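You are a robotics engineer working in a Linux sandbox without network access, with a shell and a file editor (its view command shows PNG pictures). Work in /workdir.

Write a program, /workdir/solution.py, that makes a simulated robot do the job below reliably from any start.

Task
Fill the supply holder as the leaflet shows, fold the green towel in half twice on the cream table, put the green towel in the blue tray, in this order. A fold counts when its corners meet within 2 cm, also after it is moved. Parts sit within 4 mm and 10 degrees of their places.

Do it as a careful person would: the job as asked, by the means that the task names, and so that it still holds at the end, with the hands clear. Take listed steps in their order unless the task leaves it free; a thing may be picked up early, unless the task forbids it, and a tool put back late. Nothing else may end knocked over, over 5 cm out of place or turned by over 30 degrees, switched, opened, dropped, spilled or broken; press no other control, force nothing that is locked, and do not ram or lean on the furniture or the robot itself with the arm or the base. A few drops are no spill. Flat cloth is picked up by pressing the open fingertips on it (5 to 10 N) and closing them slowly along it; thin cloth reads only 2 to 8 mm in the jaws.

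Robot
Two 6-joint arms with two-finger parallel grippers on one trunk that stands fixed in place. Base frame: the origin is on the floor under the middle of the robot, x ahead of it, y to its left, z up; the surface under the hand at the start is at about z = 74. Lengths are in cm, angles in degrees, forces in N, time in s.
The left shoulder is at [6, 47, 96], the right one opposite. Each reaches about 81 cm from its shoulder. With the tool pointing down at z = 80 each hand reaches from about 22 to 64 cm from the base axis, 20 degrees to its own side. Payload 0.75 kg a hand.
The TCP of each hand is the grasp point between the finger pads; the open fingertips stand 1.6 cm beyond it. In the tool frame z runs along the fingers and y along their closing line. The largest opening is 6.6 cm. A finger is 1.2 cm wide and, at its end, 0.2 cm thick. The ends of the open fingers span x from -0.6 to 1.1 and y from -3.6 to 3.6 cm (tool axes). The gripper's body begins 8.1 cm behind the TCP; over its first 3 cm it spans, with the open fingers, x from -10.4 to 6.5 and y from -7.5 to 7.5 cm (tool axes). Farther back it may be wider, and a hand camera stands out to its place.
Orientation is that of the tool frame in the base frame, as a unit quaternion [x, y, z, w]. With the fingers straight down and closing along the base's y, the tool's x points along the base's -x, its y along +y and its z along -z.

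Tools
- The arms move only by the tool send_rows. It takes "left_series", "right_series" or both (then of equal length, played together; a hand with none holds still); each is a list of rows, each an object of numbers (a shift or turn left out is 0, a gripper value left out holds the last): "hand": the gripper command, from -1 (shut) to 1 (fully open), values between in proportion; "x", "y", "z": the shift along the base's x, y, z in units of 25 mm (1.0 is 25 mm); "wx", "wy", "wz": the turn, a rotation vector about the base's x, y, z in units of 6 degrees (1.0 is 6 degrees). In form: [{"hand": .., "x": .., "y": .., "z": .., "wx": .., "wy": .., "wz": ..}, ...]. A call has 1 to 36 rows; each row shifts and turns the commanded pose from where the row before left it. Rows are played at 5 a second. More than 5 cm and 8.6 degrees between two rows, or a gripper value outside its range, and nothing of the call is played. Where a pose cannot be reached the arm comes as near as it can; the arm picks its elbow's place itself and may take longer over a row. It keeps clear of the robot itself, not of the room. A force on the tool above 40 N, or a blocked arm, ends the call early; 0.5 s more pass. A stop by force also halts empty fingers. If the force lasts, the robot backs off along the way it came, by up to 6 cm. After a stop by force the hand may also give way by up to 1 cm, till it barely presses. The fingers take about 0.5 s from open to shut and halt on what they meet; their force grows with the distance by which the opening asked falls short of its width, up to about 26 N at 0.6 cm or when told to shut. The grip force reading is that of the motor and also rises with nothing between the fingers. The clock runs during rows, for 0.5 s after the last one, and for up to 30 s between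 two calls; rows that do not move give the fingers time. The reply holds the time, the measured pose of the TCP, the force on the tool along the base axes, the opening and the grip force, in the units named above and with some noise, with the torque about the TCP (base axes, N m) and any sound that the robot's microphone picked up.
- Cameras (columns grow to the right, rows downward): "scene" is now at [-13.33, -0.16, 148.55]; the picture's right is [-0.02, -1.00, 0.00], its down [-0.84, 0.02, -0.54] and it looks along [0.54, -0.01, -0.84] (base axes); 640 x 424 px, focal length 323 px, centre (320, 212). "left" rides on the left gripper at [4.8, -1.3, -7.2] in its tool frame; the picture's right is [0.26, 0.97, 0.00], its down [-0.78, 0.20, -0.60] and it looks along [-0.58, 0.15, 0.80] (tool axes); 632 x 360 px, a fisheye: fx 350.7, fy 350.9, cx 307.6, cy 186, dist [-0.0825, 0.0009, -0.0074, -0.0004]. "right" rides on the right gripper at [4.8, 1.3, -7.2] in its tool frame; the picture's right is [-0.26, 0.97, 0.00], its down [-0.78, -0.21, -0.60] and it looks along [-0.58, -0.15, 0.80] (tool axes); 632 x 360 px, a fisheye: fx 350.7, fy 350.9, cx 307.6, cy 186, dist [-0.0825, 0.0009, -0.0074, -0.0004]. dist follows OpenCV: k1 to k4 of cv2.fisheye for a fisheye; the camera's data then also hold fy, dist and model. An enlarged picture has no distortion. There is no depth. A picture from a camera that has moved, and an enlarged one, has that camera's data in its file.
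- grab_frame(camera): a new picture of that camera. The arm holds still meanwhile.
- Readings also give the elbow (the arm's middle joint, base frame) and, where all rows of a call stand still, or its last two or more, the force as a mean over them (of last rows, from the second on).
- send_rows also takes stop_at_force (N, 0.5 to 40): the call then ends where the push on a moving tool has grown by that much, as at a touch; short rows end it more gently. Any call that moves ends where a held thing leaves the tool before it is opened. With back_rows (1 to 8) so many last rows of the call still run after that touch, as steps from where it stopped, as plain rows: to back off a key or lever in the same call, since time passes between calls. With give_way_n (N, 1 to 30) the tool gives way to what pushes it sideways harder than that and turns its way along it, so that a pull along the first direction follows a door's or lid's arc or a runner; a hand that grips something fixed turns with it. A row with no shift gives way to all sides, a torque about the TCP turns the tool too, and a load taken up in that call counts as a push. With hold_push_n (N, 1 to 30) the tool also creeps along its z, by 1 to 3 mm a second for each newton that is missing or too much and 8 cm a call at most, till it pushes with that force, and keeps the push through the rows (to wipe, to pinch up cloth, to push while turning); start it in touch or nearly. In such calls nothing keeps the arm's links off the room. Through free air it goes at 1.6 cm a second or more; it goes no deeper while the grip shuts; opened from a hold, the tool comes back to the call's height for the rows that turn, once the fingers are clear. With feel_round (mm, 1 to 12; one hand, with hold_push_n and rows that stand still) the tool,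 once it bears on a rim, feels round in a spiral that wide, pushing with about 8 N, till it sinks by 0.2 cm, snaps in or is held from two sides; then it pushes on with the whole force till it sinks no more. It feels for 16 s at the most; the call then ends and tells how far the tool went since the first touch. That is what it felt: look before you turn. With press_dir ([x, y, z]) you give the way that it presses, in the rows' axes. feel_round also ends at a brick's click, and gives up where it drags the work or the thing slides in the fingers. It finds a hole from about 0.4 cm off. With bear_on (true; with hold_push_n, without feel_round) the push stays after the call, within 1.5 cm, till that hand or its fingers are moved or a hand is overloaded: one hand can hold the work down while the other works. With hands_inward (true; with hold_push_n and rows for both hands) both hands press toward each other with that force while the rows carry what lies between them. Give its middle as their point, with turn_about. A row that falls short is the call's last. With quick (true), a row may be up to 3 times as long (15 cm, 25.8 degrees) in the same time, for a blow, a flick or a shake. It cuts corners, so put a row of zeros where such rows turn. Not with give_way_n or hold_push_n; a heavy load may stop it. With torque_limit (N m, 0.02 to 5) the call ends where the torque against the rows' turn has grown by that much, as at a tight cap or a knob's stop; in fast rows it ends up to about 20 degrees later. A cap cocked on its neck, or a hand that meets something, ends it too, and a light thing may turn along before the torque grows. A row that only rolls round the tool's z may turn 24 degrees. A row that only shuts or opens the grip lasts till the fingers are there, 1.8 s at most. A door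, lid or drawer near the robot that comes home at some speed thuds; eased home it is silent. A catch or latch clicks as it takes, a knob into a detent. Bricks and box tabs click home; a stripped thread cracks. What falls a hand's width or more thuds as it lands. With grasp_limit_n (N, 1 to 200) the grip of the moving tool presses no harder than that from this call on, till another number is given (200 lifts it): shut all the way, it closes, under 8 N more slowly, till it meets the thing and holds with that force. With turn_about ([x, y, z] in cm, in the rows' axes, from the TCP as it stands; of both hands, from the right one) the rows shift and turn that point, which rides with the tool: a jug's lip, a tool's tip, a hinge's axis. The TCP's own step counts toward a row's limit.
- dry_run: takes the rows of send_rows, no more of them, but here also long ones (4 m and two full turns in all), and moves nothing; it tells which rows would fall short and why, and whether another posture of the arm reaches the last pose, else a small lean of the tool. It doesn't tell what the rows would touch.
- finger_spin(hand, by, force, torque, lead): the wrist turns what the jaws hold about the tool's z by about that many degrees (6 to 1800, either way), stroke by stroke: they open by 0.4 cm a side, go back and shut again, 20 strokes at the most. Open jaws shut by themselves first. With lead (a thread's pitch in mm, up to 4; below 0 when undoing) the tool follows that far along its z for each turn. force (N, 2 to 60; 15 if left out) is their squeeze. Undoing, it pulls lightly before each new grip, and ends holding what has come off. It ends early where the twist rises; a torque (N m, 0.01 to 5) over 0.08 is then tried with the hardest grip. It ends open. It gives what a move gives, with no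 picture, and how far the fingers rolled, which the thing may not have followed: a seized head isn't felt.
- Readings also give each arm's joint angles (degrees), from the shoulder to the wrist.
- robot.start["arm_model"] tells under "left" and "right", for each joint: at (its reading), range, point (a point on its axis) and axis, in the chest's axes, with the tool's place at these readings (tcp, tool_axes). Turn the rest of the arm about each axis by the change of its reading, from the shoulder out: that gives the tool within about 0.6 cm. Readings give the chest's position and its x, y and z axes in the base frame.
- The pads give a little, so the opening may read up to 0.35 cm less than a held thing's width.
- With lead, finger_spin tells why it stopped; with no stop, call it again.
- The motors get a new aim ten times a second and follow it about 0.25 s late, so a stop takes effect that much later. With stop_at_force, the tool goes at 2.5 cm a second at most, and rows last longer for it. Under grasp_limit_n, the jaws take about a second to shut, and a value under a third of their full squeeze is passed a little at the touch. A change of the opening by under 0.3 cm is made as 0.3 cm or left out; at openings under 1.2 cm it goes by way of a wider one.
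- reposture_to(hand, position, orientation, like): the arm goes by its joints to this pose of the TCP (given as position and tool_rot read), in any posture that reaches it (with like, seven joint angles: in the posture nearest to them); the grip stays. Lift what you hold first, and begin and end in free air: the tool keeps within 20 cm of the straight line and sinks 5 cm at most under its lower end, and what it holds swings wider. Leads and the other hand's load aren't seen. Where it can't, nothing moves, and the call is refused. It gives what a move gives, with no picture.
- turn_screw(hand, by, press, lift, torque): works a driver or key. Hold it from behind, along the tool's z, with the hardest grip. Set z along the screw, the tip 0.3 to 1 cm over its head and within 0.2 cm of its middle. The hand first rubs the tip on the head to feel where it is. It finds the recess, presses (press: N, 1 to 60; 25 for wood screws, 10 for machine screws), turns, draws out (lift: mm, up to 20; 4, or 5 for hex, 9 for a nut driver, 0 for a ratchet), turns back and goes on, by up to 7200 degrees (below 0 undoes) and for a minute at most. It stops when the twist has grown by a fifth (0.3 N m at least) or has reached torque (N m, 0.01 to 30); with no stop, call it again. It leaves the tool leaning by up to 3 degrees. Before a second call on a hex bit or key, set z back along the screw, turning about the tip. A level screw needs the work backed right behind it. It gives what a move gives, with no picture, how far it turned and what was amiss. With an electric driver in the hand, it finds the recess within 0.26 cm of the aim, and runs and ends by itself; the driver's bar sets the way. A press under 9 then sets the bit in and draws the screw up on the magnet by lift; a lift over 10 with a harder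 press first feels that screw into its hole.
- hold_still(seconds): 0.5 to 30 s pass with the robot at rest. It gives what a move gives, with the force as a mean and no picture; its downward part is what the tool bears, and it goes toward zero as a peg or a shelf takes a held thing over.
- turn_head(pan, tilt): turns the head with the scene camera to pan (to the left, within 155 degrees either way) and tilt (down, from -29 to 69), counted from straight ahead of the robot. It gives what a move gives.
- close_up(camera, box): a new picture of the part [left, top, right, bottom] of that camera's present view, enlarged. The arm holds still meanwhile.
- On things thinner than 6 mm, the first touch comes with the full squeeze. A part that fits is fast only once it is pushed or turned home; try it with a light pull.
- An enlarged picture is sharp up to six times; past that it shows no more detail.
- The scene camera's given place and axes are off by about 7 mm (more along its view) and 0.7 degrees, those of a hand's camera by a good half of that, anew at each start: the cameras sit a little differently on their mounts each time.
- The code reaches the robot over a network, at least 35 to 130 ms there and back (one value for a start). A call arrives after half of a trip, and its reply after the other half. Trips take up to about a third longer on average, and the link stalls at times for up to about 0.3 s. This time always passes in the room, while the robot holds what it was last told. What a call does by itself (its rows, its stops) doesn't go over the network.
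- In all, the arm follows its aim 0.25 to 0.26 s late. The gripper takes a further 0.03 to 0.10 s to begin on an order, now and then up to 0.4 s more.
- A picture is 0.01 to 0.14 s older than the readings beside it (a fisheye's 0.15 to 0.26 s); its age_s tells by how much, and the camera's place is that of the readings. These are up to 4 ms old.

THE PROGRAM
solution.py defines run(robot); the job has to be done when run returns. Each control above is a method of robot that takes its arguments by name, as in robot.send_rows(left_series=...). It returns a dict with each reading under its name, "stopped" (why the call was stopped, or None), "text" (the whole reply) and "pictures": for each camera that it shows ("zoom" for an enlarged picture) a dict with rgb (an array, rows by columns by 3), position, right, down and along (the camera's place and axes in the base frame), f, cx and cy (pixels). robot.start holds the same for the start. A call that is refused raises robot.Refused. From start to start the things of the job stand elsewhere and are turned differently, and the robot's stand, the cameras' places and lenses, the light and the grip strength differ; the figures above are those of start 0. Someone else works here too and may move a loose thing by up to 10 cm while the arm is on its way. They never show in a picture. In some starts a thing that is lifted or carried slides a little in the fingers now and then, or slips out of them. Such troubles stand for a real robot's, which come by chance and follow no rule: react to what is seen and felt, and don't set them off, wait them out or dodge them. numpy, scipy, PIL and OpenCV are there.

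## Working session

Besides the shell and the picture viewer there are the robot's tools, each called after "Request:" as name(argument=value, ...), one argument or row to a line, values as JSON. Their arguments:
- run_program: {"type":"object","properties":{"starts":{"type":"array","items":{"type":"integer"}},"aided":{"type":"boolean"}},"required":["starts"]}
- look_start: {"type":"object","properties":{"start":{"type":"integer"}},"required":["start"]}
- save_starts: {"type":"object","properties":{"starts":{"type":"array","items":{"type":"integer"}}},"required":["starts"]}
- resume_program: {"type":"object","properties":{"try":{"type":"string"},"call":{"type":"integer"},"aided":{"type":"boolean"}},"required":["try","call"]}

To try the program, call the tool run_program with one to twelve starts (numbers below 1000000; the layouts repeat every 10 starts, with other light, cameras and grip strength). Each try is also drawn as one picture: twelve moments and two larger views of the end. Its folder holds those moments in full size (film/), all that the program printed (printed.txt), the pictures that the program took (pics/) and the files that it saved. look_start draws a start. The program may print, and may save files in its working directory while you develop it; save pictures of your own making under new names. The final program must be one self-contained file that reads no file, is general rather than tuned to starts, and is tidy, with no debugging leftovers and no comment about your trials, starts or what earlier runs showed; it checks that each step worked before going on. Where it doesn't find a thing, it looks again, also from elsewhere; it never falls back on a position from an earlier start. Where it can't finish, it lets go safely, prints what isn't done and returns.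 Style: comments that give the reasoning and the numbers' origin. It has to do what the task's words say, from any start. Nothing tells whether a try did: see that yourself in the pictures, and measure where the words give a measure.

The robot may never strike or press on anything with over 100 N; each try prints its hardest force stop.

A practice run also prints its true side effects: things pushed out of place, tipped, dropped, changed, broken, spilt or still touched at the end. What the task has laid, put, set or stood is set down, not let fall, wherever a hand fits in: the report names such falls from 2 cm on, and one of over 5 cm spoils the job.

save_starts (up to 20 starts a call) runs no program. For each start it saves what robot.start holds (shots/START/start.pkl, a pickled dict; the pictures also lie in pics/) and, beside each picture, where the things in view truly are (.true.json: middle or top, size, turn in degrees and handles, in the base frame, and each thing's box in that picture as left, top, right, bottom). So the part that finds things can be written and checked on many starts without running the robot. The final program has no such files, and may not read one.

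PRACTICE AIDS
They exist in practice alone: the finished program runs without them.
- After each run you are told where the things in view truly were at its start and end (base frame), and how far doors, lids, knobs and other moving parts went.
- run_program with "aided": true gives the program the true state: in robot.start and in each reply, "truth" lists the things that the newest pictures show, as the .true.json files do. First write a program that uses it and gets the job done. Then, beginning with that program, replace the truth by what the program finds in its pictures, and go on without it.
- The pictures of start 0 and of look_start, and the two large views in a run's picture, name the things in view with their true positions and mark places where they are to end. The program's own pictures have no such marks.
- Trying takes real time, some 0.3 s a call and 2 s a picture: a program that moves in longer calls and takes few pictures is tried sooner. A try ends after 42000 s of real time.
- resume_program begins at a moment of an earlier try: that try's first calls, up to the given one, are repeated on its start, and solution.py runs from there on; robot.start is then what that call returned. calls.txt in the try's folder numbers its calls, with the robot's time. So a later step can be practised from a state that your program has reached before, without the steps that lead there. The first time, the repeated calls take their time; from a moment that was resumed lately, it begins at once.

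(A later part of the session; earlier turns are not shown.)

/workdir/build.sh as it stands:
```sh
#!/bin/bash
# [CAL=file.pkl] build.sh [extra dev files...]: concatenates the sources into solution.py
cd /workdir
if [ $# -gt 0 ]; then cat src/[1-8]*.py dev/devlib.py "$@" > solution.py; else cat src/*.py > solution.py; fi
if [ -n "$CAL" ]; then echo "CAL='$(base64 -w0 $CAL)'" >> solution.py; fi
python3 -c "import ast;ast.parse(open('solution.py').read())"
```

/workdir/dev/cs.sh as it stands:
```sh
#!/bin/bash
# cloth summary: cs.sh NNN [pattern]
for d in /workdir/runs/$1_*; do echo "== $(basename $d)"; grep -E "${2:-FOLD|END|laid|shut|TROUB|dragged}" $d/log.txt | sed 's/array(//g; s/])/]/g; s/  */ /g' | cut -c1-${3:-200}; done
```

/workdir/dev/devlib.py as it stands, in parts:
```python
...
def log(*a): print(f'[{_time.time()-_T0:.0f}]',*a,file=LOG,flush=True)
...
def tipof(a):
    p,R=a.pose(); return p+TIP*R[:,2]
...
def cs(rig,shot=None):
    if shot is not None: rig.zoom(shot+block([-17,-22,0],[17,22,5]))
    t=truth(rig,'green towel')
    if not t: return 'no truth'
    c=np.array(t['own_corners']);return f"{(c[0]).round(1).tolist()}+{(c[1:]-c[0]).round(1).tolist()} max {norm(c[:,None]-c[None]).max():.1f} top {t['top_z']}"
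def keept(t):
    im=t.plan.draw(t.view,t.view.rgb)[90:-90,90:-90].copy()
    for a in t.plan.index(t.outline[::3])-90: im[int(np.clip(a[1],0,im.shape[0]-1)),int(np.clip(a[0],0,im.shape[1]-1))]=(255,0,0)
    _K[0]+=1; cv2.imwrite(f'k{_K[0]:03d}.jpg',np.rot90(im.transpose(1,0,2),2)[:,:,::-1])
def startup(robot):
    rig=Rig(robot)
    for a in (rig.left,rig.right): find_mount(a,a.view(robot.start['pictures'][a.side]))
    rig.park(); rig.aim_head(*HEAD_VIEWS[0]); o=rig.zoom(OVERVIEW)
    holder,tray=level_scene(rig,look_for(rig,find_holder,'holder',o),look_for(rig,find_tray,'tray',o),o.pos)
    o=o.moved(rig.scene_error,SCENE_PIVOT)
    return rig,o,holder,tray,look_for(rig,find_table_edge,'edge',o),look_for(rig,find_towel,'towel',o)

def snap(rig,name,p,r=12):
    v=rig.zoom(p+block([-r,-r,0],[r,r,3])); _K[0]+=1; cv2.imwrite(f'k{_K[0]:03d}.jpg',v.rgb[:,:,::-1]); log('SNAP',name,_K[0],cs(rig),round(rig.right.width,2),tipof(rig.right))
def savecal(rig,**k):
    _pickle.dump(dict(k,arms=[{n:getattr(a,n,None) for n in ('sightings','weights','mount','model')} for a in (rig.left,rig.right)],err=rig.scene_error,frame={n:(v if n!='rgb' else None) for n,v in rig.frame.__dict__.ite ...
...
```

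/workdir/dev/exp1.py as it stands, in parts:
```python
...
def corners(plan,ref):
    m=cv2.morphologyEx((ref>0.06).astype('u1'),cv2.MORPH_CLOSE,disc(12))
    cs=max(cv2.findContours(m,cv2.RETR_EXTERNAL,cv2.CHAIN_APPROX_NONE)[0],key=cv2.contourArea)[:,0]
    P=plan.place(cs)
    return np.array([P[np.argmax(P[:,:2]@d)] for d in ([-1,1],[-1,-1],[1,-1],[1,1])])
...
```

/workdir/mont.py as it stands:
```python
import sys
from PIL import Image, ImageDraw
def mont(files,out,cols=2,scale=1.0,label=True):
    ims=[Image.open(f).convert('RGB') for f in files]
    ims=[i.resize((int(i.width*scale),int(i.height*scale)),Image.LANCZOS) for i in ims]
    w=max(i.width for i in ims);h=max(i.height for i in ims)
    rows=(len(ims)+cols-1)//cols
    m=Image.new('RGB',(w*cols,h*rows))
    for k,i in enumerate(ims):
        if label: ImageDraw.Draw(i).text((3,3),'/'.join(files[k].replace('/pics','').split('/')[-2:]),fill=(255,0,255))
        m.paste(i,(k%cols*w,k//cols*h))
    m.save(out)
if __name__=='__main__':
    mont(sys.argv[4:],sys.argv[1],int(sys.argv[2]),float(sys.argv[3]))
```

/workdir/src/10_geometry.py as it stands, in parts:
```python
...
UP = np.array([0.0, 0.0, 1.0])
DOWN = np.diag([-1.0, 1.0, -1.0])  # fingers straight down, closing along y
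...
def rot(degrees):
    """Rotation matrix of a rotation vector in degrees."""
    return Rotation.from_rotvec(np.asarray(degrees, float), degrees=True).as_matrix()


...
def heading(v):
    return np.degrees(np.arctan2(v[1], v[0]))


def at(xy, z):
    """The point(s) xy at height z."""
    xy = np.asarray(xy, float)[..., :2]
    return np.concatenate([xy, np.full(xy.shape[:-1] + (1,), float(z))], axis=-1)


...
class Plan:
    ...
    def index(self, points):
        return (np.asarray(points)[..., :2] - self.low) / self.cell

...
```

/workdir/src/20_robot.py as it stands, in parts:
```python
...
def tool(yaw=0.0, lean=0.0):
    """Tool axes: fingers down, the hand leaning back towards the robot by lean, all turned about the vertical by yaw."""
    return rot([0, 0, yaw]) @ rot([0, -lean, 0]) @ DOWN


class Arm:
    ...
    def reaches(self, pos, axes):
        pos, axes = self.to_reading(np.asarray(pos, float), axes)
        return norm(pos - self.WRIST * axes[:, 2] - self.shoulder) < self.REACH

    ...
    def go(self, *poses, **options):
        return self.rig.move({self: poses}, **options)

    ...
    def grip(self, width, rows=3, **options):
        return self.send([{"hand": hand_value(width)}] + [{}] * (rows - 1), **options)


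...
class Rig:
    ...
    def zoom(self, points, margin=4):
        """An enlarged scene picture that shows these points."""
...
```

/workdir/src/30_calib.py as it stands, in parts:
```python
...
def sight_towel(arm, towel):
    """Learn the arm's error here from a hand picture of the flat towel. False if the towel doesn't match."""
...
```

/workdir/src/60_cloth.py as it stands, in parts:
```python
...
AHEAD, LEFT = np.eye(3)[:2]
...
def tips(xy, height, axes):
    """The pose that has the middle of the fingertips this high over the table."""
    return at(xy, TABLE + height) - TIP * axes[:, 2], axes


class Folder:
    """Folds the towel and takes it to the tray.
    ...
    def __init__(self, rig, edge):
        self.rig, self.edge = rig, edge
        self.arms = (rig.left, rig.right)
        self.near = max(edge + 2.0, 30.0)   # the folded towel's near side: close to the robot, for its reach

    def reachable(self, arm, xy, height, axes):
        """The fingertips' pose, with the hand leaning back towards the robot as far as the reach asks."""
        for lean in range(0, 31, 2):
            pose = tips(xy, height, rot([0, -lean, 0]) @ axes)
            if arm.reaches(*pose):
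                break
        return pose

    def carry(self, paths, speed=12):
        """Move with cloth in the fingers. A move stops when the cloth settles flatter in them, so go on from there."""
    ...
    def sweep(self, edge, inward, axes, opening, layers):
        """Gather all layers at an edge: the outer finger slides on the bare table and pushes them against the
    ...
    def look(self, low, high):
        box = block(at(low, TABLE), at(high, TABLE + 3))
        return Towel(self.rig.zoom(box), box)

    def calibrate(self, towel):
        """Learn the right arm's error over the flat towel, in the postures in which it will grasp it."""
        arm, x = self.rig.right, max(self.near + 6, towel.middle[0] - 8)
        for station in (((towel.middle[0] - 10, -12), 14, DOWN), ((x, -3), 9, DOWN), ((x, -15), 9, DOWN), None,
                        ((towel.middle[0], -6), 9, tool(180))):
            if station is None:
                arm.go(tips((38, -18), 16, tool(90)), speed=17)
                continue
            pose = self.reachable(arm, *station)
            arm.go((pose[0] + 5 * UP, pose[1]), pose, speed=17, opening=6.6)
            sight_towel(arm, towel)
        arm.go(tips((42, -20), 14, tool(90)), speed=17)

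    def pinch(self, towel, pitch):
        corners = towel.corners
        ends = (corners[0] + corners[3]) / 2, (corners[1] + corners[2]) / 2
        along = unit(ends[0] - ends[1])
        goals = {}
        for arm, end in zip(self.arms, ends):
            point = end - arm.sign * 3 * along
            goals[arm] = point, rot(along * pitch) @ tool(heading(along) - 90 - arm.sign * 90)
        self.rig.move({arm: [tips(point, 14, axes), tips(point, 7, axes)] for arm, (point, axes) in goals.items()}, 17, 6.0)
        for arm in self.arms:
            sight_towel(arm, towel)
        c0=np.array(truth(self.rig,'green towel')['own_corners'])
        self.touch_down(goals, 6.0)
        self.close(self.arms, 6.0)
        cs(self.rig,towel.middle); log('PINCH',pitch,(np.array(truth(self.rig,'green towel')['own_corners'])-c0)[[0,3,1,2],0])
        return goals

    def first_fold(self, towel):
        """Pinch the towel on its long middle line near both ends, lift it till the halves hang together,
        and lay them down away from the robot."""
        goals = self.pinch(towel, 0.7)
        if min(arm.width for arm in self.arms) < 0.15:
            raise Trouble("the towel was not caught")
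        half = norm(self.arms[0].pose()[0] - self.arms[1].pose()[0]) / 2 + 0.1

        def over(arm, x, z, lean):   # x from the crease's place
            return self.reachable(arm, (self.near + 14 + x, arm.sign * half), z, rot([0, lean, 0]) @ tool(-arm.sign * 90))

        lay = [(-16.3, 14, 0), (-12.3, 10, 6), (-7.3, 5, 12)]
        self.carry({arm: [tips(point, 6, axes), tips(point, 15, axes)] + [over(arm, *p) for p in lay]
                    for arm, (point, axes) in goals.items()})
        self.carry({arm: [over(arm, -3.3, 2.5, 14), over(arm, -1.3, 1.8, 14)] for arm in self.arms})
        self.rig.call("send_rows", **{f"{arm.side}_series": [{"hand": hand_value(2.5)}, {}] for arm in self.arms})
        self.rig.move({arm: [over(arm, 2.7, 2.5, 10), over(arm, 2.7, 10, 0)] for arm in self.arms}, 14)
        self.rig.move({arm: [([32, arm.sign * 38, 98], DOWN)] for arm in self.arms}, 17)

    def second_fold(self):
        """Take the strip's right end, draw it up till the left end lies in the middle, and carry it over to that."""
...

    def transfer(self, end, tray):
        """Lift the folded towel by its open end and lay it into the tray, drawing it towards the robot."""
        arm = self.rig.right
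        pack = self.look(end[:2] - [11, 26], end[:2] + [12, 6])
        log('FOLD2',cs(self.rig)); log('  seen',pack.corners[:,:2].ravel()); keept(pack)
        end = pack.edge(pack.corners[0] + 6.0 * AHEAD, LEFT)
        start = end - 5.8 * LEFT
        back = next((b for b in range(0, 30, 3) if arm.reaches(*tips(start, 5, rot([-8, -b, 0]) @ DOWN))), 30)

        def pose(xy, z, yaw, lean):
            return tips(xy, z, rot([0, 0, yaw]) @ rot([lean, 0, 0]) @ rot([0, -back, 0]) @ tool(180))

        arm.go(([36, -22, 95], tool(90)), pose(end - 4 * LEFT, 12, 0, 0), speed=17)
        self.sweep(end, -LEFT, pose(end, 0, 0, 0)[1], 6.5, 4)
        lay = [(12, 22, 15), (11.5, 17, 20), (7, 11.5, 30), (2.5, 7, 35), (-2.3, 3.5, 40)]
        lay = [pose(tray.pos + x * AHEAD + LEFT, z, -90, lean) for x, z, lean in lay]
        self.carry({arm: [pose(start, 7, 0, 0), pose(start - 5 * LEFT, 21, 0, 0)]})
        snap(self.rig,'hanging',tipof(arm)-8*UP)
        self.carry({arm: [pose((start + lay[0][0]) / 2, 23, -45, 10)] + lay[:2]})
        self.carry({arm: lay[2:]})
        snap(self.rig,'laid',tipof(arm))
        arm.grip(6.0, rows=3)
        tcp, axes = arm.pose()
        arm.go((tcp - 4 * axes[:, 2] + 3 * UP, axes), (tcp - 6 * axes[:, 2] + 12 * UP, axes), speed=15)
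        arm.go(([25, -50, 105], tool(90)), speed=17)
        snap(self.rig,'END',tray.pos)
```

View /workdir/pics/a.png

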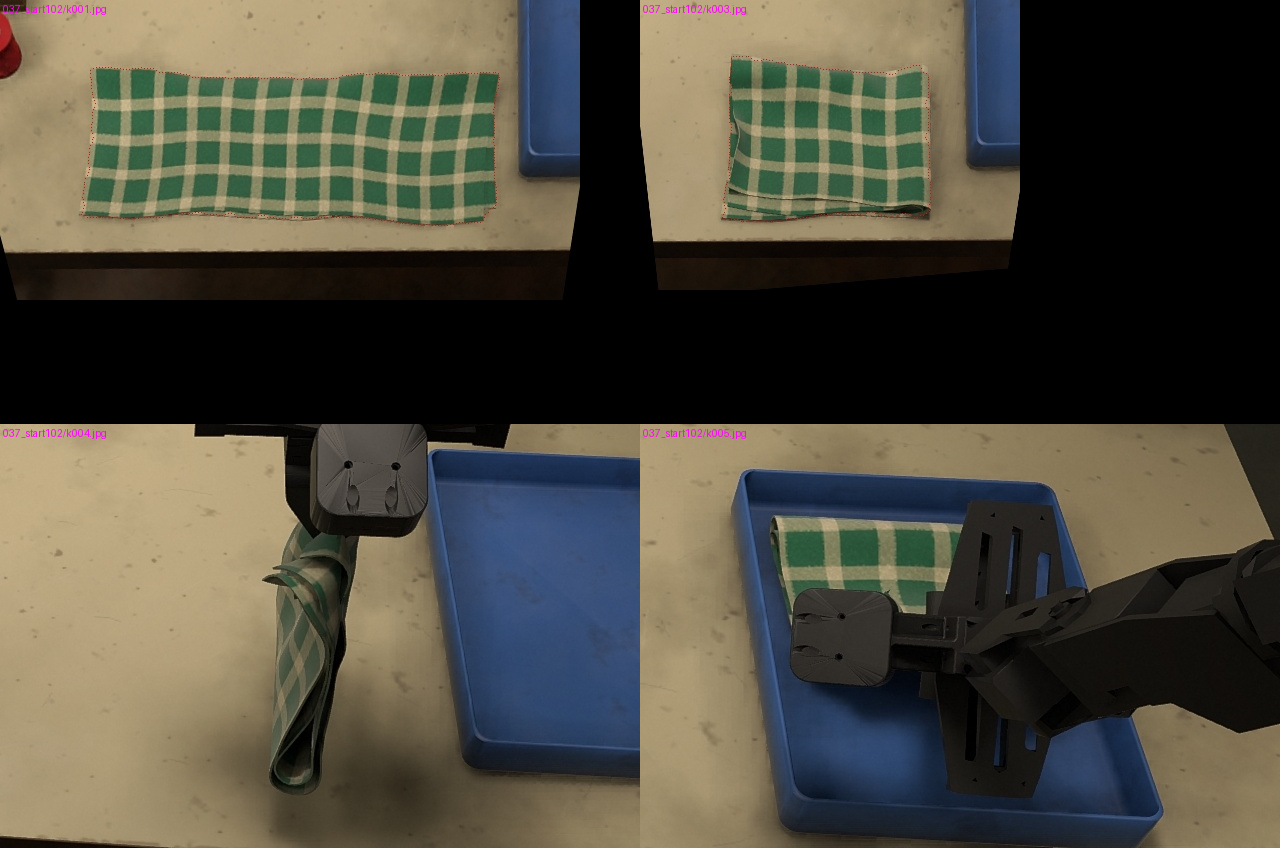

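```bash
cd /workdir; python3 - <<'E'
import cv2,numpy as np
a=cv2.imread('runs/037_start102/pics/064_zoom.png'); print(a.shape)
import glob
fs=sorted(glob.glob('runs/036_start107/pics/*zoom.png')); print(fs)
b=cv2.imread(fs[-4]); print(b.shape)
def crop(a):
    g=(a[...,1].astype(int)-np.maximum(a[...,0],a[...,2])>20); ys,xs=np.nonzero(g); 
    c=a[max(ys.min()-15,0):ys.max()+15,max(xs.min()-15,0):xs.max()+15]; s=640/c.shape[1]
    c=cv2.resize(c,None,fx=s,fy=s,interpolation=cv2.INTER_CUBIC); o=np.zeros((480,640,3),np.uint8); o[:min(480,len(c))]=c[:480]; return o
cv2.imwrite('pics/a.png',np.hstack([crop(a),crop(b)]))
E
dev/cs.sh 036 'FOLD|END' 160; dev/cs.sh 035 'FOLD|END' 160;  dev/cs.sh 034 'FOLD|END' 160
```

```text
(424, 640, 3)
['runs/036_start107/pics/006_zoom.png', 'runs/036_start107/pics/007_zoom.png', 'runs/036_start107/pics/008_zoom.png', 'runs/036_start107/pics/009_zoom.png', 'runs/036_start107/pics/046_zoom.png', 'runs/036_start107/pics/050_zoom.png', 'runs/036_start107/pics/051_zoom.png', 'runs/036_start107/pics/066_zoom.png', 'runs/036_start107/pics/070_zoom.png', 'runs/036_start107/pics/071_zoom.png', 'runs/036_start107/pics/087_zoom.png', 'runs/036_start107/pics/096_zoom.png', 'runs/036_start107/pics/106_zoom.png', 'runs/036_start107/pics/113_zoom.png', 'runs/036_start107/pics/124_zoom.png', 'runs/036_start107/pics/129_zoom.png', 'runs/036_start107/pics/131_zoom.png', 'runs/036_start107/pics/134_zoom.png']
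(424, 640, 3)
== 036_start100
[798] FOLD1 L [-1. -3.1 0. ] R [7.7 5.5 0. ] open 0.49 top 76.8 [32.9, 20.8, 74.1]+[[-1.8, -38.5, 0.0], [5.9, -33.0, 0.0], [-1.0, -3.1, 0.0]] max 38.5 top 76.8
[958] FOLD2 [32.4, 1.9, 74.1]+[[4.9, -9.7, 1.5], [10.8, -19.1, 2.6], [-0.7, -1.8, 0.1]] max 22.1 top 79.0
[1154] SNAP END 7 [35.9, -27.0, 74.6]+[[5.0, -4.1, -0.1], [7.8, -13.1, -0.1], [2.2, 0.4, 0.5]] max 15.2 top 79.2 6.02 [ 25.34 -49.34 103.66]
== 036_start101
[802] FOLD1 L [10.8 -6.4 0. ] R [-2.8 0.7 0. ] open 0.49 top 77.4 [30.9, 19.5, 74.1]+[[1.0, -39.4, 0.1], [-1.8, -38.7, 0.1], [10.8, -6.4, 0.0]] max 39.4 top 77.
[950] FOLD2 [25.0, -2.0, 74.1]+[[2.7, -1.0, 3.5], [-0.1, -2.0, 0.4], [8.5, 1.1, 0.2]] max 9.1 top 77.6
[1134] SNAP END 7 [36.9, -27.6, 75.1]+[[-3.2, -3.3, -0.5], [-1.4, 1.1, -0.6], [19.5, -3.8, 1.6]] max 22.8 top 79.3 6.04 [ 25.21 -49.51 103.91]
== 036_start102
[813] FOLD1 L [ 0.7 -2. 0. ] R [-0.1 -0.8 -0.2] open 0.5 top 76.1 [33.6, 20.1, 74.1]+[[0.3, -39.4, 0.2], [0.2, -40.2, 0.0], [0.7, -2.0, 0.0]] max 40.2 top 76.1
[951] FOLD2 [32.9, 0.4, 74.2]+[[-0.1, -0.9, 0.3], [0.2, -1.4, 0.7], [0.9, -1.6, -0.1]] max 1.8 top 76.3
[1163] SNAP END 7 [39.0, -28.6, 75.5]+[[-0.2, 0.8, -0.4], [-0.8, 0.7, -1.0], [4.9, -0.9, 0.9]] max 6.2 top 77.1 6.02 [ 25.31 -49.45 104.11]
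== 036_start107
[746] FOLD1 L [ 0.6 -1.3 -0.1] R [ 0.5 -1.3 -0.1] open 0.54 top 75.7 [37.9, 22.0, 74.2]+[[-0.2, -40.1, 0.0], [0.3, -41.4, -0.1], [0.6, -1.3, -0.1]] max 41.4 top
[913] FOLD2 [35.9, 1.4, 74.3]+[[0.2, -0.6, 0.1], [0.5, -1.0, 0.5], [0.6, -1.2, -0.2]] max 1.4 top 76.1
[1121] SNAP END 7 [44.7, -29.2, 75.4]+[[0.0, 1.5, -0.5], [-1.0, 1.0, -0.9], [3.5, -0.3, 0.4]] max 4.9 top 77.4 6.04 [ 24.96 -49.97 103.84]
== 035_start100
[305] FOLD1 L [ 0.5 -1.3 -0.1] R [ 0.3 -1.3 -0.1] open 0.53 top 75.7 [31.3, 20.9, 74.2]+[[0.0, -40.1, 0.0], [0.3, -41.4, -0.1], [0.5, -1.3, -0.1]] max 41.4 top 
[449] FOLD2 [30.4, 0.6, 74.2]+[[0.4, -1.3, 0.6], [0.6, -1.3, 1.1], [0.5, -1.2, -0.1]] max 1.8 top 76.2
[652] SNAP END 10 [33.8, -39.1, 74.5]+[[1.4, 0.1, 0.3], [1.5, 0.4, 0.5], [3.0, -0.7, 0.0]] max 3.1 top 76.8 4.51 [ 24.95 -49.55 103.78]
== 035_start101
[325] FOLD1 L [ 0.8 -1.6 0. ] R [ 0.9 -1.4 -0.1] open 0.53 top 75.9 [30.3, 19.8, 74.1]+[[-0.2, -40.1, 0.1], [0.7, -41.5, 0.0], [0.8, -1.6, 0.0]] max 41.5 top 75
[480] FOLD2 [30.2, -0.6, 74.2]+[[-0.6, -1.8, 0.3], [0.2, -1.5, 0.7], [0.9, -1.5, -0.1]] max 1.9 top 76.2
[656] SNAP END 10 [35.0, -39.2, 74.5]+[[1.1, -1.1, 0.0], [1.1, -0.7, 0.3], [2.2, 0.3, 0.0]] max 2.2 top 76.9 4.5 [ 25.29 -49.54 103.66]
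== 035_start102
== 035_start107
[267] FOLD1 L [ 0.6 -1.7 0. ] R [ 0.5 -1. -0.1] open 0.52 top 75.8 [38.2, 21.8, 74.1]+[[-0.1, -40.1, 0.1], [0.4, -41.1, 0.0], [0.6, -1.7, 0.0]] max 41.1 top 75.
[423] FOLD2 [37.3, 2.1, 74.2]+[[0.2, -1.1, 0.2], [0.4, -1.4, 0.8], [0.9, -1.3, -0.1]] max 1.7 top 76.3
[521] SNAP END 10 [37.2, 2.6, 74.3]+[[-0.2, -1.2, 0.1], [-0.1, -1.5, 0.3], [0.8, -1.4, -0.2]] max 1.6 top 76.0 4.48 [ 25.18 -49.89 104.3 ]
== 034_start100
[409] FOLD1 L [ 0.4 -1.7 0. ] R [ 0.8 -1.6 -0.1] open 0.51 top 76.4 [31.2, 20.5, 74.1]+[[-0.2, -39.5, 0.2], [0.6, -41.1, 0.1], [0.4, -1.7, 0.0]] max 41.1 top 76
[585] FOLD2 [29.7, 1.3, 74.1]+[[-0.4, -3.5, 0.3], [0.0, -3.8, 0.7], [0.6, -1.5, 0.0]] max 3.9 top 76.8
[831] END [35.8, -39.5, 74.6]+[[2.7, -0.9, 0.2], [2.9, -0.7, 0.4], [2.3, -0.3, -0.1]] max 3.0 top 76.9
== 034_start101
[352] FOLD1 L [ 0.8 -1.5 -0.1] R [ 0.7 -1.1 -0.1] open 0.52 top 75.9 [30.4, 20.0, 74.2]+[[-0.4, -40.1, 0.0], [0.3, -41.2, -0.1], [0.8, -1.5, -0.1]] max 41.2 top
[537] FOLD2 [29.2, 0.4, 74.3]+[[-0.3, -4.0, 0.1], [0.0, -4.2, 0.3], [1.0, -1.2, -0.2]] max 4.2 top 76.4
[793] END [36.2, -39.0, 74.7]+[[2.8, -1.5, 0.1], [3.0, -1.2, 0.3], [2.4, 0.0, -0.2]] max 3.2 top 77.2
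== 034_start102
[387] FOLD1 L [ 0.9 -1.4 -0.1] R [ 0.8 -1.3 -0.1] open 0.52 top 75.9 [33.9, 20.7, 74.2]+[[-1.2, -40.1, 0.0], [-0.4, -41.4, -0.1], [0.9, -1.4, -0.1]] max 41.4 to
[560] FOLD2 [32.2, 1.4, 74.2]+[[0.4, -2.3, 0.2], [1.0, -1.4, 1.2], [1.0, -1.3, -0.1]] max 2.3 top 77.6
[828] END [38.6, -39.3, 74.5]+[[2.6, -0.4, 0.3], [2.2, 0.1, 0.6], [2.0, 0.4, 0.0]] max 2.6 top 77.5
== 034_start107
[348] FOLD1 L [ 0.3 -2. 0. ] R [ 0.8 -1.3 -0.1] open 0.53 top 76.1 [37.9, 21.5, 74.1]+[[0.0, -39.6, 0.1], [0.8, -40.9, 0.0], [0.3, -2.0, 0.0]] max 40.9 top 76.1
[536] FOLD2 [35.3, 1.7, 74.2]+[[0.6, -4.1, 0.2], [-0.5, -5.4, 2.3], [0.9, -1.1, -0.1]] max 5.9 top 76.6
[805] END [47.1, -40.7, 74.5]+[[3.1, -0.5, 0.1], [2.7, 0.0, 0.7], [2.2, 0.3, 0.0]] max 3.1 top 77.0
```

View /workdir/pics/a.png

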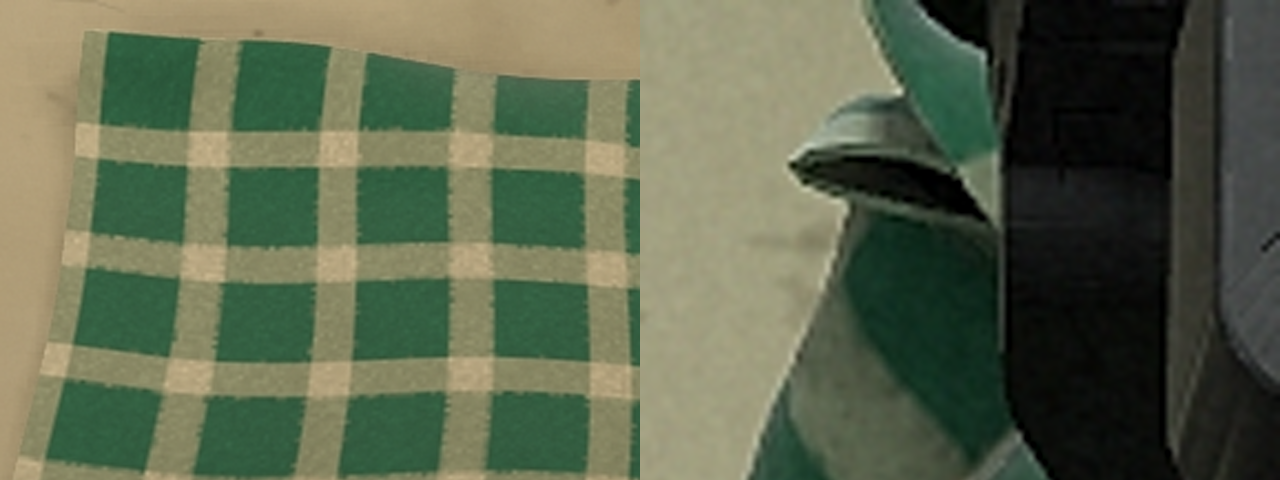

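```bash
cd /workdir; python3 mont.py pics/a.png 2 1.0 runs/035_start100/k010.jpg runs/035_start101/k010.jpg runs/036_start102/k007.jpg runs/036_start107/k007.jpg; grep -E "SNAP" runs/035_start100/log.txt | cut -c1-170
```

```text
[415] SNAP over 3 [30.4, 0.5, 74.2]+[[2.1, -6.1, 4.4], [2.2, -7.3, 4.0], [0.5, -1.1, -0.1]] max 8.6 top 79.9 0.3 [36.99 -3.82 76.73]
[430] SNAP opened 4 [30.4, 0.6, 74.2]+[[0.4, -1.3, 0.9], [0.7, -1.4, 1.4], [0.5, -1.2, -0.1]] max 2.1 top 76.2 5.99 [37.04 -3.72 76.7 ]
[507] SNAP swept 6 [33.4, -0.2, 75.2]+[[-0.7, -0.7, 1.2], [-1.8, -5.8, 3.8], [0.0, -1.6, 0.2]] max 7.2 top 79.3 0.49 [36.08 -4.27 74.68]
[534] SNAP hanging 7 [33.6, -5.1, 93.3]+[[-0.8, -0.8, 3.1], [-2.2, -4.9, 5.0], [0.0, -1.4, 0.8]] max 7.3 top 98.3 0.46 [36.28 -9.29 93.94]
[623] SNAP laid 8 [38.2, -37.3, 76.2]+[[-0.8, -1.1, 3.8], [0.5, -2.2, 6.4], [0.6, -0.2, 1.4]] max 6.8 top 82.6 0.43 [ 41.25 -34.06  79.06]
[638] SNAP opened 9 [35.5, -36.9, 75.6]+[[0.5, -1.4, 2.0], [0.7, -1.5, 2.5], [1.9, -1.4, 0.2]] max 3.0 top 80.4 4.51 [ 41.16 -33.95  79.09]
[652] SNAP END 10 [33.8, -39.1, 74.5]+[[1.4, 0.1, 0.3], [1.5, 0.4, 0.5], [3.0, -0.7, 0.0]] max 3.1 top 76.8 4.51 [ 24.95 -49.55 103.78]
```

View /workdir/pics/a.png

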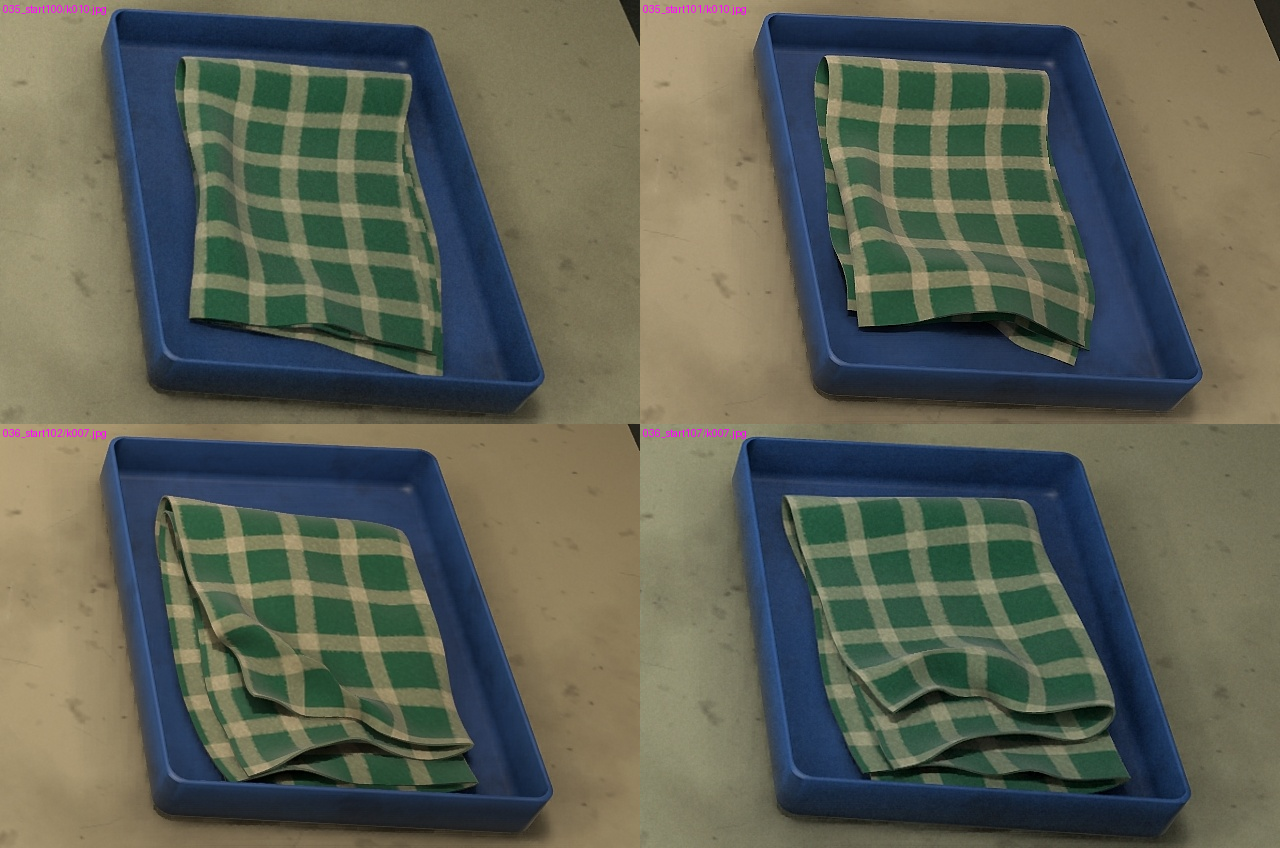

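```bash
cd /workdir; cp src/60_cloth.py dev/cloth_T1.py; python3 - <<'E'
s=open('src/60_cloth.py').read()
s=s.replace("self.near = max(edge + 2.0, 30.0)","self.near = max(edge + 2.0, 32.0)")
a=s.index("        for station in ((("); b=s.index("    def pinch(")
s=s[:a]+'''        for station in (((towel.middle[0] - 10, -12), 14, DOWN), ((x, -3), 9, DOWN), ((x, -15), 9, DOWN)):
            pose = self.reachable(arm, *station)
            arm.go((pose[0] + 5 * UP, pose[1]), pose, speed=17, opening=6.6)
            sight_towel(arm, towel)

'''+s[b:]
s=s.replace("point = end - arm.sign * 3 * along\n","point = end - arm.sign * 3 * along - 0.4 * np.cross(along, UP)\n")
s=s.replace("lay = [(-16.3, 14, 0), (-12.3, 10, 6), (-7.3, 5, 12)]","lay = [(-21, 17, 0), (-21, 14.5, 0), (-12.3, 10.3, 6), (-7.3, 5, 12)]")
s=s.replace("tips(point, 15, axes)] + [over","tips(point, 17, axes)] + [over")
s=s.replace("goals = self.pinch(towel, 0.7)","goals = self.pinch(towel, 0.5)")
a=s.index("    def transfer(")
s=s[:a]+'''    def transfer(self, end, tray):
        """Lift the folded towel by its closed end and lay it into the tray, drawing it towards the robot."""
        arm = self.rig.right
        pack = self.look(end[:2] - [11, 26], end[:2] + [12, 6])
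        log('FOLD2',cs(self.rig)); log('  seen',pack.corners[:,:2].ravel()); keept(pack)
        ahead, left = pack.axes.T[:2]
        end = pack.edge(pack.corners[1] + 6.7 * ahead, -left)
        start = end + 5.3 * left
        back = next((b for b in range(0, 30, 3) if arm.reaches(*tips(start, 5, rot([8, 0, 0]) @ tool(0, b)))), 30)
        self.sweep(end, left, tool(heading(ahead), back), 6.0, 5)
        snap(self.rig,'swept',start+5*LEFT)

        def pose(xy, z, yaw, lean):
            return self.reachable(arm, xy, z, rot([0, 0, yaw]) @ rot([lean, 0, 0]).T @ DOWN)

        way = tray.axes[:, 0]
        lay = [(12, 22, 25), (11, 17.5, 30), (5, 13, 30), (0, 8, 35), (-6, 3.3, 40)]
        lay = [pose(tray.pos + x * way, z, heading(way) + 90, lean) for x, z, lean in lay]
        self.carry({arm: [pose(start, 7, 0, 0), pose(start, 22, 0, 0)]})
        snap(self.rig,'hanging',tipof(arm)-12*UP)
        self.carry({arm: [pose((start + lay[0][0]) / 2, 23, 45, 10)] + lay[:2]})
        snap(self.rig,'touch',tipof(arm)-12*UP)
        self.carry({arm: lay[2:]})
        snap(self.rig,'laid',tray.pos)
        arm.grip(4.0, rows=3)
        tcp, axes = arm.pose()
        arm.go((tcp - 4 * axes[:, 2] + 2 * UP, axes), (tcp - 6 * axes[:, 2] + 12 * UP, axes), speed=15)
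        arm.go(([25, -50, 105], tool(90)), speed=17)
        snap(self.rig,'END',tray.pos)
'''
open('src/60_cloth.py','w').write(s)
E
cat > dev/exp25.py <<'E'
def run(robot):
    rig,o,holder,tray,edge,towel=startup(robot); log(edge,tray.pos,heading(tray.axes[:,0]),towel.corners[:,:2].ravel(),cs(rig))
    A=rig.left; A.go((at(towel.middle+[-10,12,0],90),DOWN),speed=20); sight_towel(A,towel)
    try:
        F=Folder(rig,edge); F.calibrate(towel)
        F.first_fold(towel); savecal(rig,edge=edge,tray=(tray.pos,tray.axes)); end=F.second_fold(); F.transfer(end,tray)
    except Trouble as e: log('TROUBLE',e)
E
python3 - <<'E'
exec(open('/workdir/src/10_geometry.py').read())
R=rot([0,0,90])@rot([30,0,0]).T@DOWN
print(R.round(2))
E
git diff 2>/dev/null | head -1; grep -n "lay = \|def pose" -A1 dev/cloth_T1.py | tail -8; ./build.sh dev/exp25.py
```

```text
[[-0.   -0.87  0.5 ]
 [-1.    0.   -0.  ]
 [ 0.   -0.5  -0.87]]
126-        self.carry({arm: [tips(point, 6, axes), tips(point, 15, axes)] + [over(arm, *p) for p in lay]
--
169:        def pose(xy, z, yaw, lean):
170-            return tips(xy, z, rot([0, 0, yaw]) @ rot([lean, 0, 0]) @ rot([0, -back, 0]) @ tool(180))
--
174:        lay = [(12, 22, 15), (11.5, 17, 20), (7, 11.5, 30), (2.5, 7, 35), (-2.3, 3.5, 40)]
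175:        lay = [pose(tray.pos + x * AHEAD + LEFT, z, -90, lean) for x, z, lean in lay]
176-        self.carry({arm: [pose(start, 7, 0, 0), pose(start - 5 * LEFT, 21, 0, 0)]})
```

Request:
run_program(
  starts=[100,101,102,107],
  aided=true,
)

```text
start 100: the program ran to its end; ended at 120 s after 70 calls; force stops 0; side effects: none; picture: runs/038_start100/film.png
truly, at the start (base frame, cm): green wire spool middle [43.4, 43.1, 75.5], turned -92.0 degrees; red wire spool middle [40.3, 54.5, 75.5], turned -176.0 degrees; black wire spool middle [36.3, 27.5, 75.5], turned -26.0 degrees; glue bottle middle [49.8, 50.3, 77.9], turned -51.0 degrees; blue fuse jar middle [36.3, 34.7, 76.1], turned -118.0 degrees; yellow grease pot middle [34.6, 42.6, 75.6], turned 12.0 degrees; green towel middle [42.1, 2.2, 74.1], its own corners [[26.1, 21.8, 74.1], [29.5, -18.2, 74.1], [57.2, -16.9, 74.1], [53.8, 23.0, 74.1]], 100% lying open; cream table top [60.0, 1.5, 74.0], turned -90.0 degrees; towel tray top [45.0, -33.0, 74.4], turned -90.0 degrees; blue tray middle [45.0, -33.0, 75.7], turned -90.0 degrees; leaflet middle [75.4, 29.7, 87.3], turned -102.0 degrees
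truly, at the end (base frame, cm): green wire spool middle [43.4, 43.1, 75.5], turned -92.0 degrees; red wire spool middle [40.3, 54.5, 75.5], turned -176.0 degrees; black wire spool middle [36.3, 27.5, 75.5], turned -26.0 degrees; glue bottle middle [49.8, 50.3, 77.9], turned -51.0 degrees; blue fuse jar middle [36.3, 34.7, 76.1], turned -118.0 degrees; yellow grease pot middle [34.6, 42.6, 75.6], turned 12.0 degrees; green towel middle [43.9, -33.6, 75.5], its own corners [[53.0, -40.8, 74.5], [51.5, -40.6, 74.5], [48.1, -40.6, 74.5], [52.0, -41.8, 74.5]], 26% lying open; cream table top [60.0, 1.5, 74.0], turned -90.0 degrees; towel tray top [45.1, -33.4, 74.4], turned -89.0 degrees; blue tray middle [45.1, -33.4, 75.7], turned -89.0 degrees

start 101: the program ran to its end; ended at 116 s after 69 calls; force stops 0; side effects: none; picture: runs/038_start101/film.png
truly, at the start (base frame, cm): green wire spool middle [42.2, 47.9, 75.5], turned -106.0 degrees; red wire spool middle [43.5, 39.5, 75.5], turned 169.0 degrees; black wire spool middle [41.1, 29.8, 75.5], turned 156.0 degrees; glue bottle middle [32.7, 34.9, 77.9], turned -107.0 degrees; blue fuse jar middle [29.2, 43.0, 76.1], turned 176.0 degrees; yellow grease pot middle [32.2, 53.2, 75.6], turned 138.0 degrees; green towel middle [50.4, 0.6, 74.1], its own corners [[35.0, 20.6, 74.1], [37.2, -19.4, 74.1], [64.9, -19.0, 74.1], [62.7, 21.1, 74.1]], 100% lying open; cream table top [60.0, 1.5, 74.0], turned -90.0 degrees; towel tray top [45.0, -33.0, 74.4], turned -90.0 degrees; leaflet middle [76.0, 32.2, 87.3], turned -95.0 degrees; blue tray middle [45.0, -33.0, 75.7], turned -90.0 degrees
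truly, at the end (base frame, cm): green wire spool middle [42.2, 47.9, 75.5], turned -106.0 degrees; red wire spool middle [43.5, 39.5, 75.5], turned 169.0 degrees; black wire spool middle [41.1, 29.8, 75.5], turned 156.0 degrees; glue bottle middle [32.7, 34.9, 77.9], turned -107.0 degrees; blue fuse jar middle [29.2, 43.0, 76.1], turned 176.0 degrees; yellow grease pot middle [32.2, 53.2, 75.6], turned 138.0 degrees; green towel middle [44.9, -33.6, 75.0], its own corners [[55.4, -40.0, 74.5], [53.9, -38.8, 74.5], [52.5, -38.8, 74.5], [55.9, -39.0, 74.7]], 27% lying open; cream table top [60.0, 1.5, 74.0], turned -90.0 degrees; towel tray top [45.2, -33.8, 74.4], turned -88.0 degrees; blue tray middle [45.2, -33.8, 75.7], turned -88.0 degrees

start 102: the program ran to its end; ended at 117 s after 69 calls; force stops 0; side effects: none; picture: runs/038_start102/film.png
truly, at the start (base frame, cm): green wire spool middle [55.9, 51.4, 75.5], turned 69.0 degrees; red wire spool middle [49.5, 28.3, 75.5], turned -66.0 degrees; black wire spool middle [38.4, 42.5, 75.5], turned -151.0 degrees; glue bottle middle [38.4, 33.8, 77.9], turned 65.0 degrees; blue fuse jar middle [33.7, 53.8, 76.1], turned 80.0 degrees; yellow grease pot middle [43.2, 53.1, 75.6], turned -28.0 degrees; green towel middle [51.9, 0.5, 74.1], its own corners [[34.6, 18.9, 74.1], [40.8, -20.8, 74.1], [68.3, -17.5, 74.1], [62.1, 22.1, 74.1]], 100% lying open; cream table top [65.0, 1.5, 74.0], turned -90.0 degrees; towel tray top [50.0, -33.0, 74.4], turned -90.0 degrees; blue tray middle [50.0, -33.0, 75.7], turned -90.0 degrees
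truly, at the end (base frame, cm): green wire spool middle [55.9, 51.4, 75.5], turned 69.0 degrees; red wire spool middle [49.5, 28.3, 75.5], turned -66.0 degrees; black wire spool middle [38.4, 42.5, 75.5], turned -151.0 degrees; glue bottle middle [38.4, 33.8, 77.9], turned 65.0 degrees; blue fuse jar middle [33.7, 53.8, 76.1], turned 80.0 degrees; yellow grease pot middle [43.2, 53.1, 75.6], turned -28.0 degrees; green towel middle [48.5, -33.3, 74.9], its own corners [[60.1, -38.8, 75.5], [56.7, -39.2, 76.5], [56.1, -38.3, 74.5], [59.8, -37.0, 75.6]], 28% lying open; cream table top [65.0, 1.5, 74.0], turned -90.0 degrees; towel tray top [50.0, -33.1, 74.4], turned -90.0 degrees; blue tray middle [50.0, -33.1, 75.7], turned -90.0 degrees

start 107: the program ran to its end; ended at 119 s after 69 calls; force stops 0; side effects: none; picture: runs/038_start107/film.png
truly, at the start (base frame, cm): green wire spool middle [46.6, 47.4, 75.5], turned 171.0 degrees; red wire spool middle [42.5, 29.0, 75.5], turned -100.0 degrees; black wire spool middle [51.5, 30.7, 75.5], turned -166.0 degrees; glue bottle middle [49.1, 37.0, 77.9], turned -175.0 degrees; blue fuse jar middle [42.7, 37.4, 76.1], turned 32.0 degrees; yellow grease pot middle [62.8, 51.9, 75.6], turned 32.0 degrees; green towel middle [52.9, -1.1, 74.1], its own corners [[37.3, 18.7, 74.1], [40.0, -21.3, 74.1], [67.6, -20.5, 74.1], [65.0, 19.5, 74.1]], 100% lying open; cream table top [70.0, 1.5, 74.0], turned -90.0 degrees; towel tray top [55.0, -33.0, 74.4], turned -90.0 degrees; blue tray middle [55.0, -33.0, 75.7], turned -90.0 degrees
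truly, at the end (base frame, cm): green wire spool middle [46.6, 47.4, 75.5], turned 171.0 degrees; red wire spool middle [42.5, 29.0, 75.5], turned -100.0 degrees; black wire spool middle [51.5, 30.7, 75.5], turned -166.0 degrees; glue bottle middle [49.1, 37.0, 77.9], turned -175.0 degrees; blue fuse jar middle [42.7, 37.4, 76.1], turned 32.0 degrees; yellow grease pot middle [62.8, 51.9, 75.6], turned 32.0 degrees; green towel middle [53.7, -33.3, 75.1], its own corners [[63.1, -40.1, 74.5], [61.4, -41.1, 74.5], [59.8, -42.6, 74.5], [63.3, -39.1, 74.5]], 28% lying open; cream table top [70.0, 1.5, 74.0], turned -90.0 degrees; towel tray top [55.0, -33.0, 74.4], turned -90.0 degrees
```

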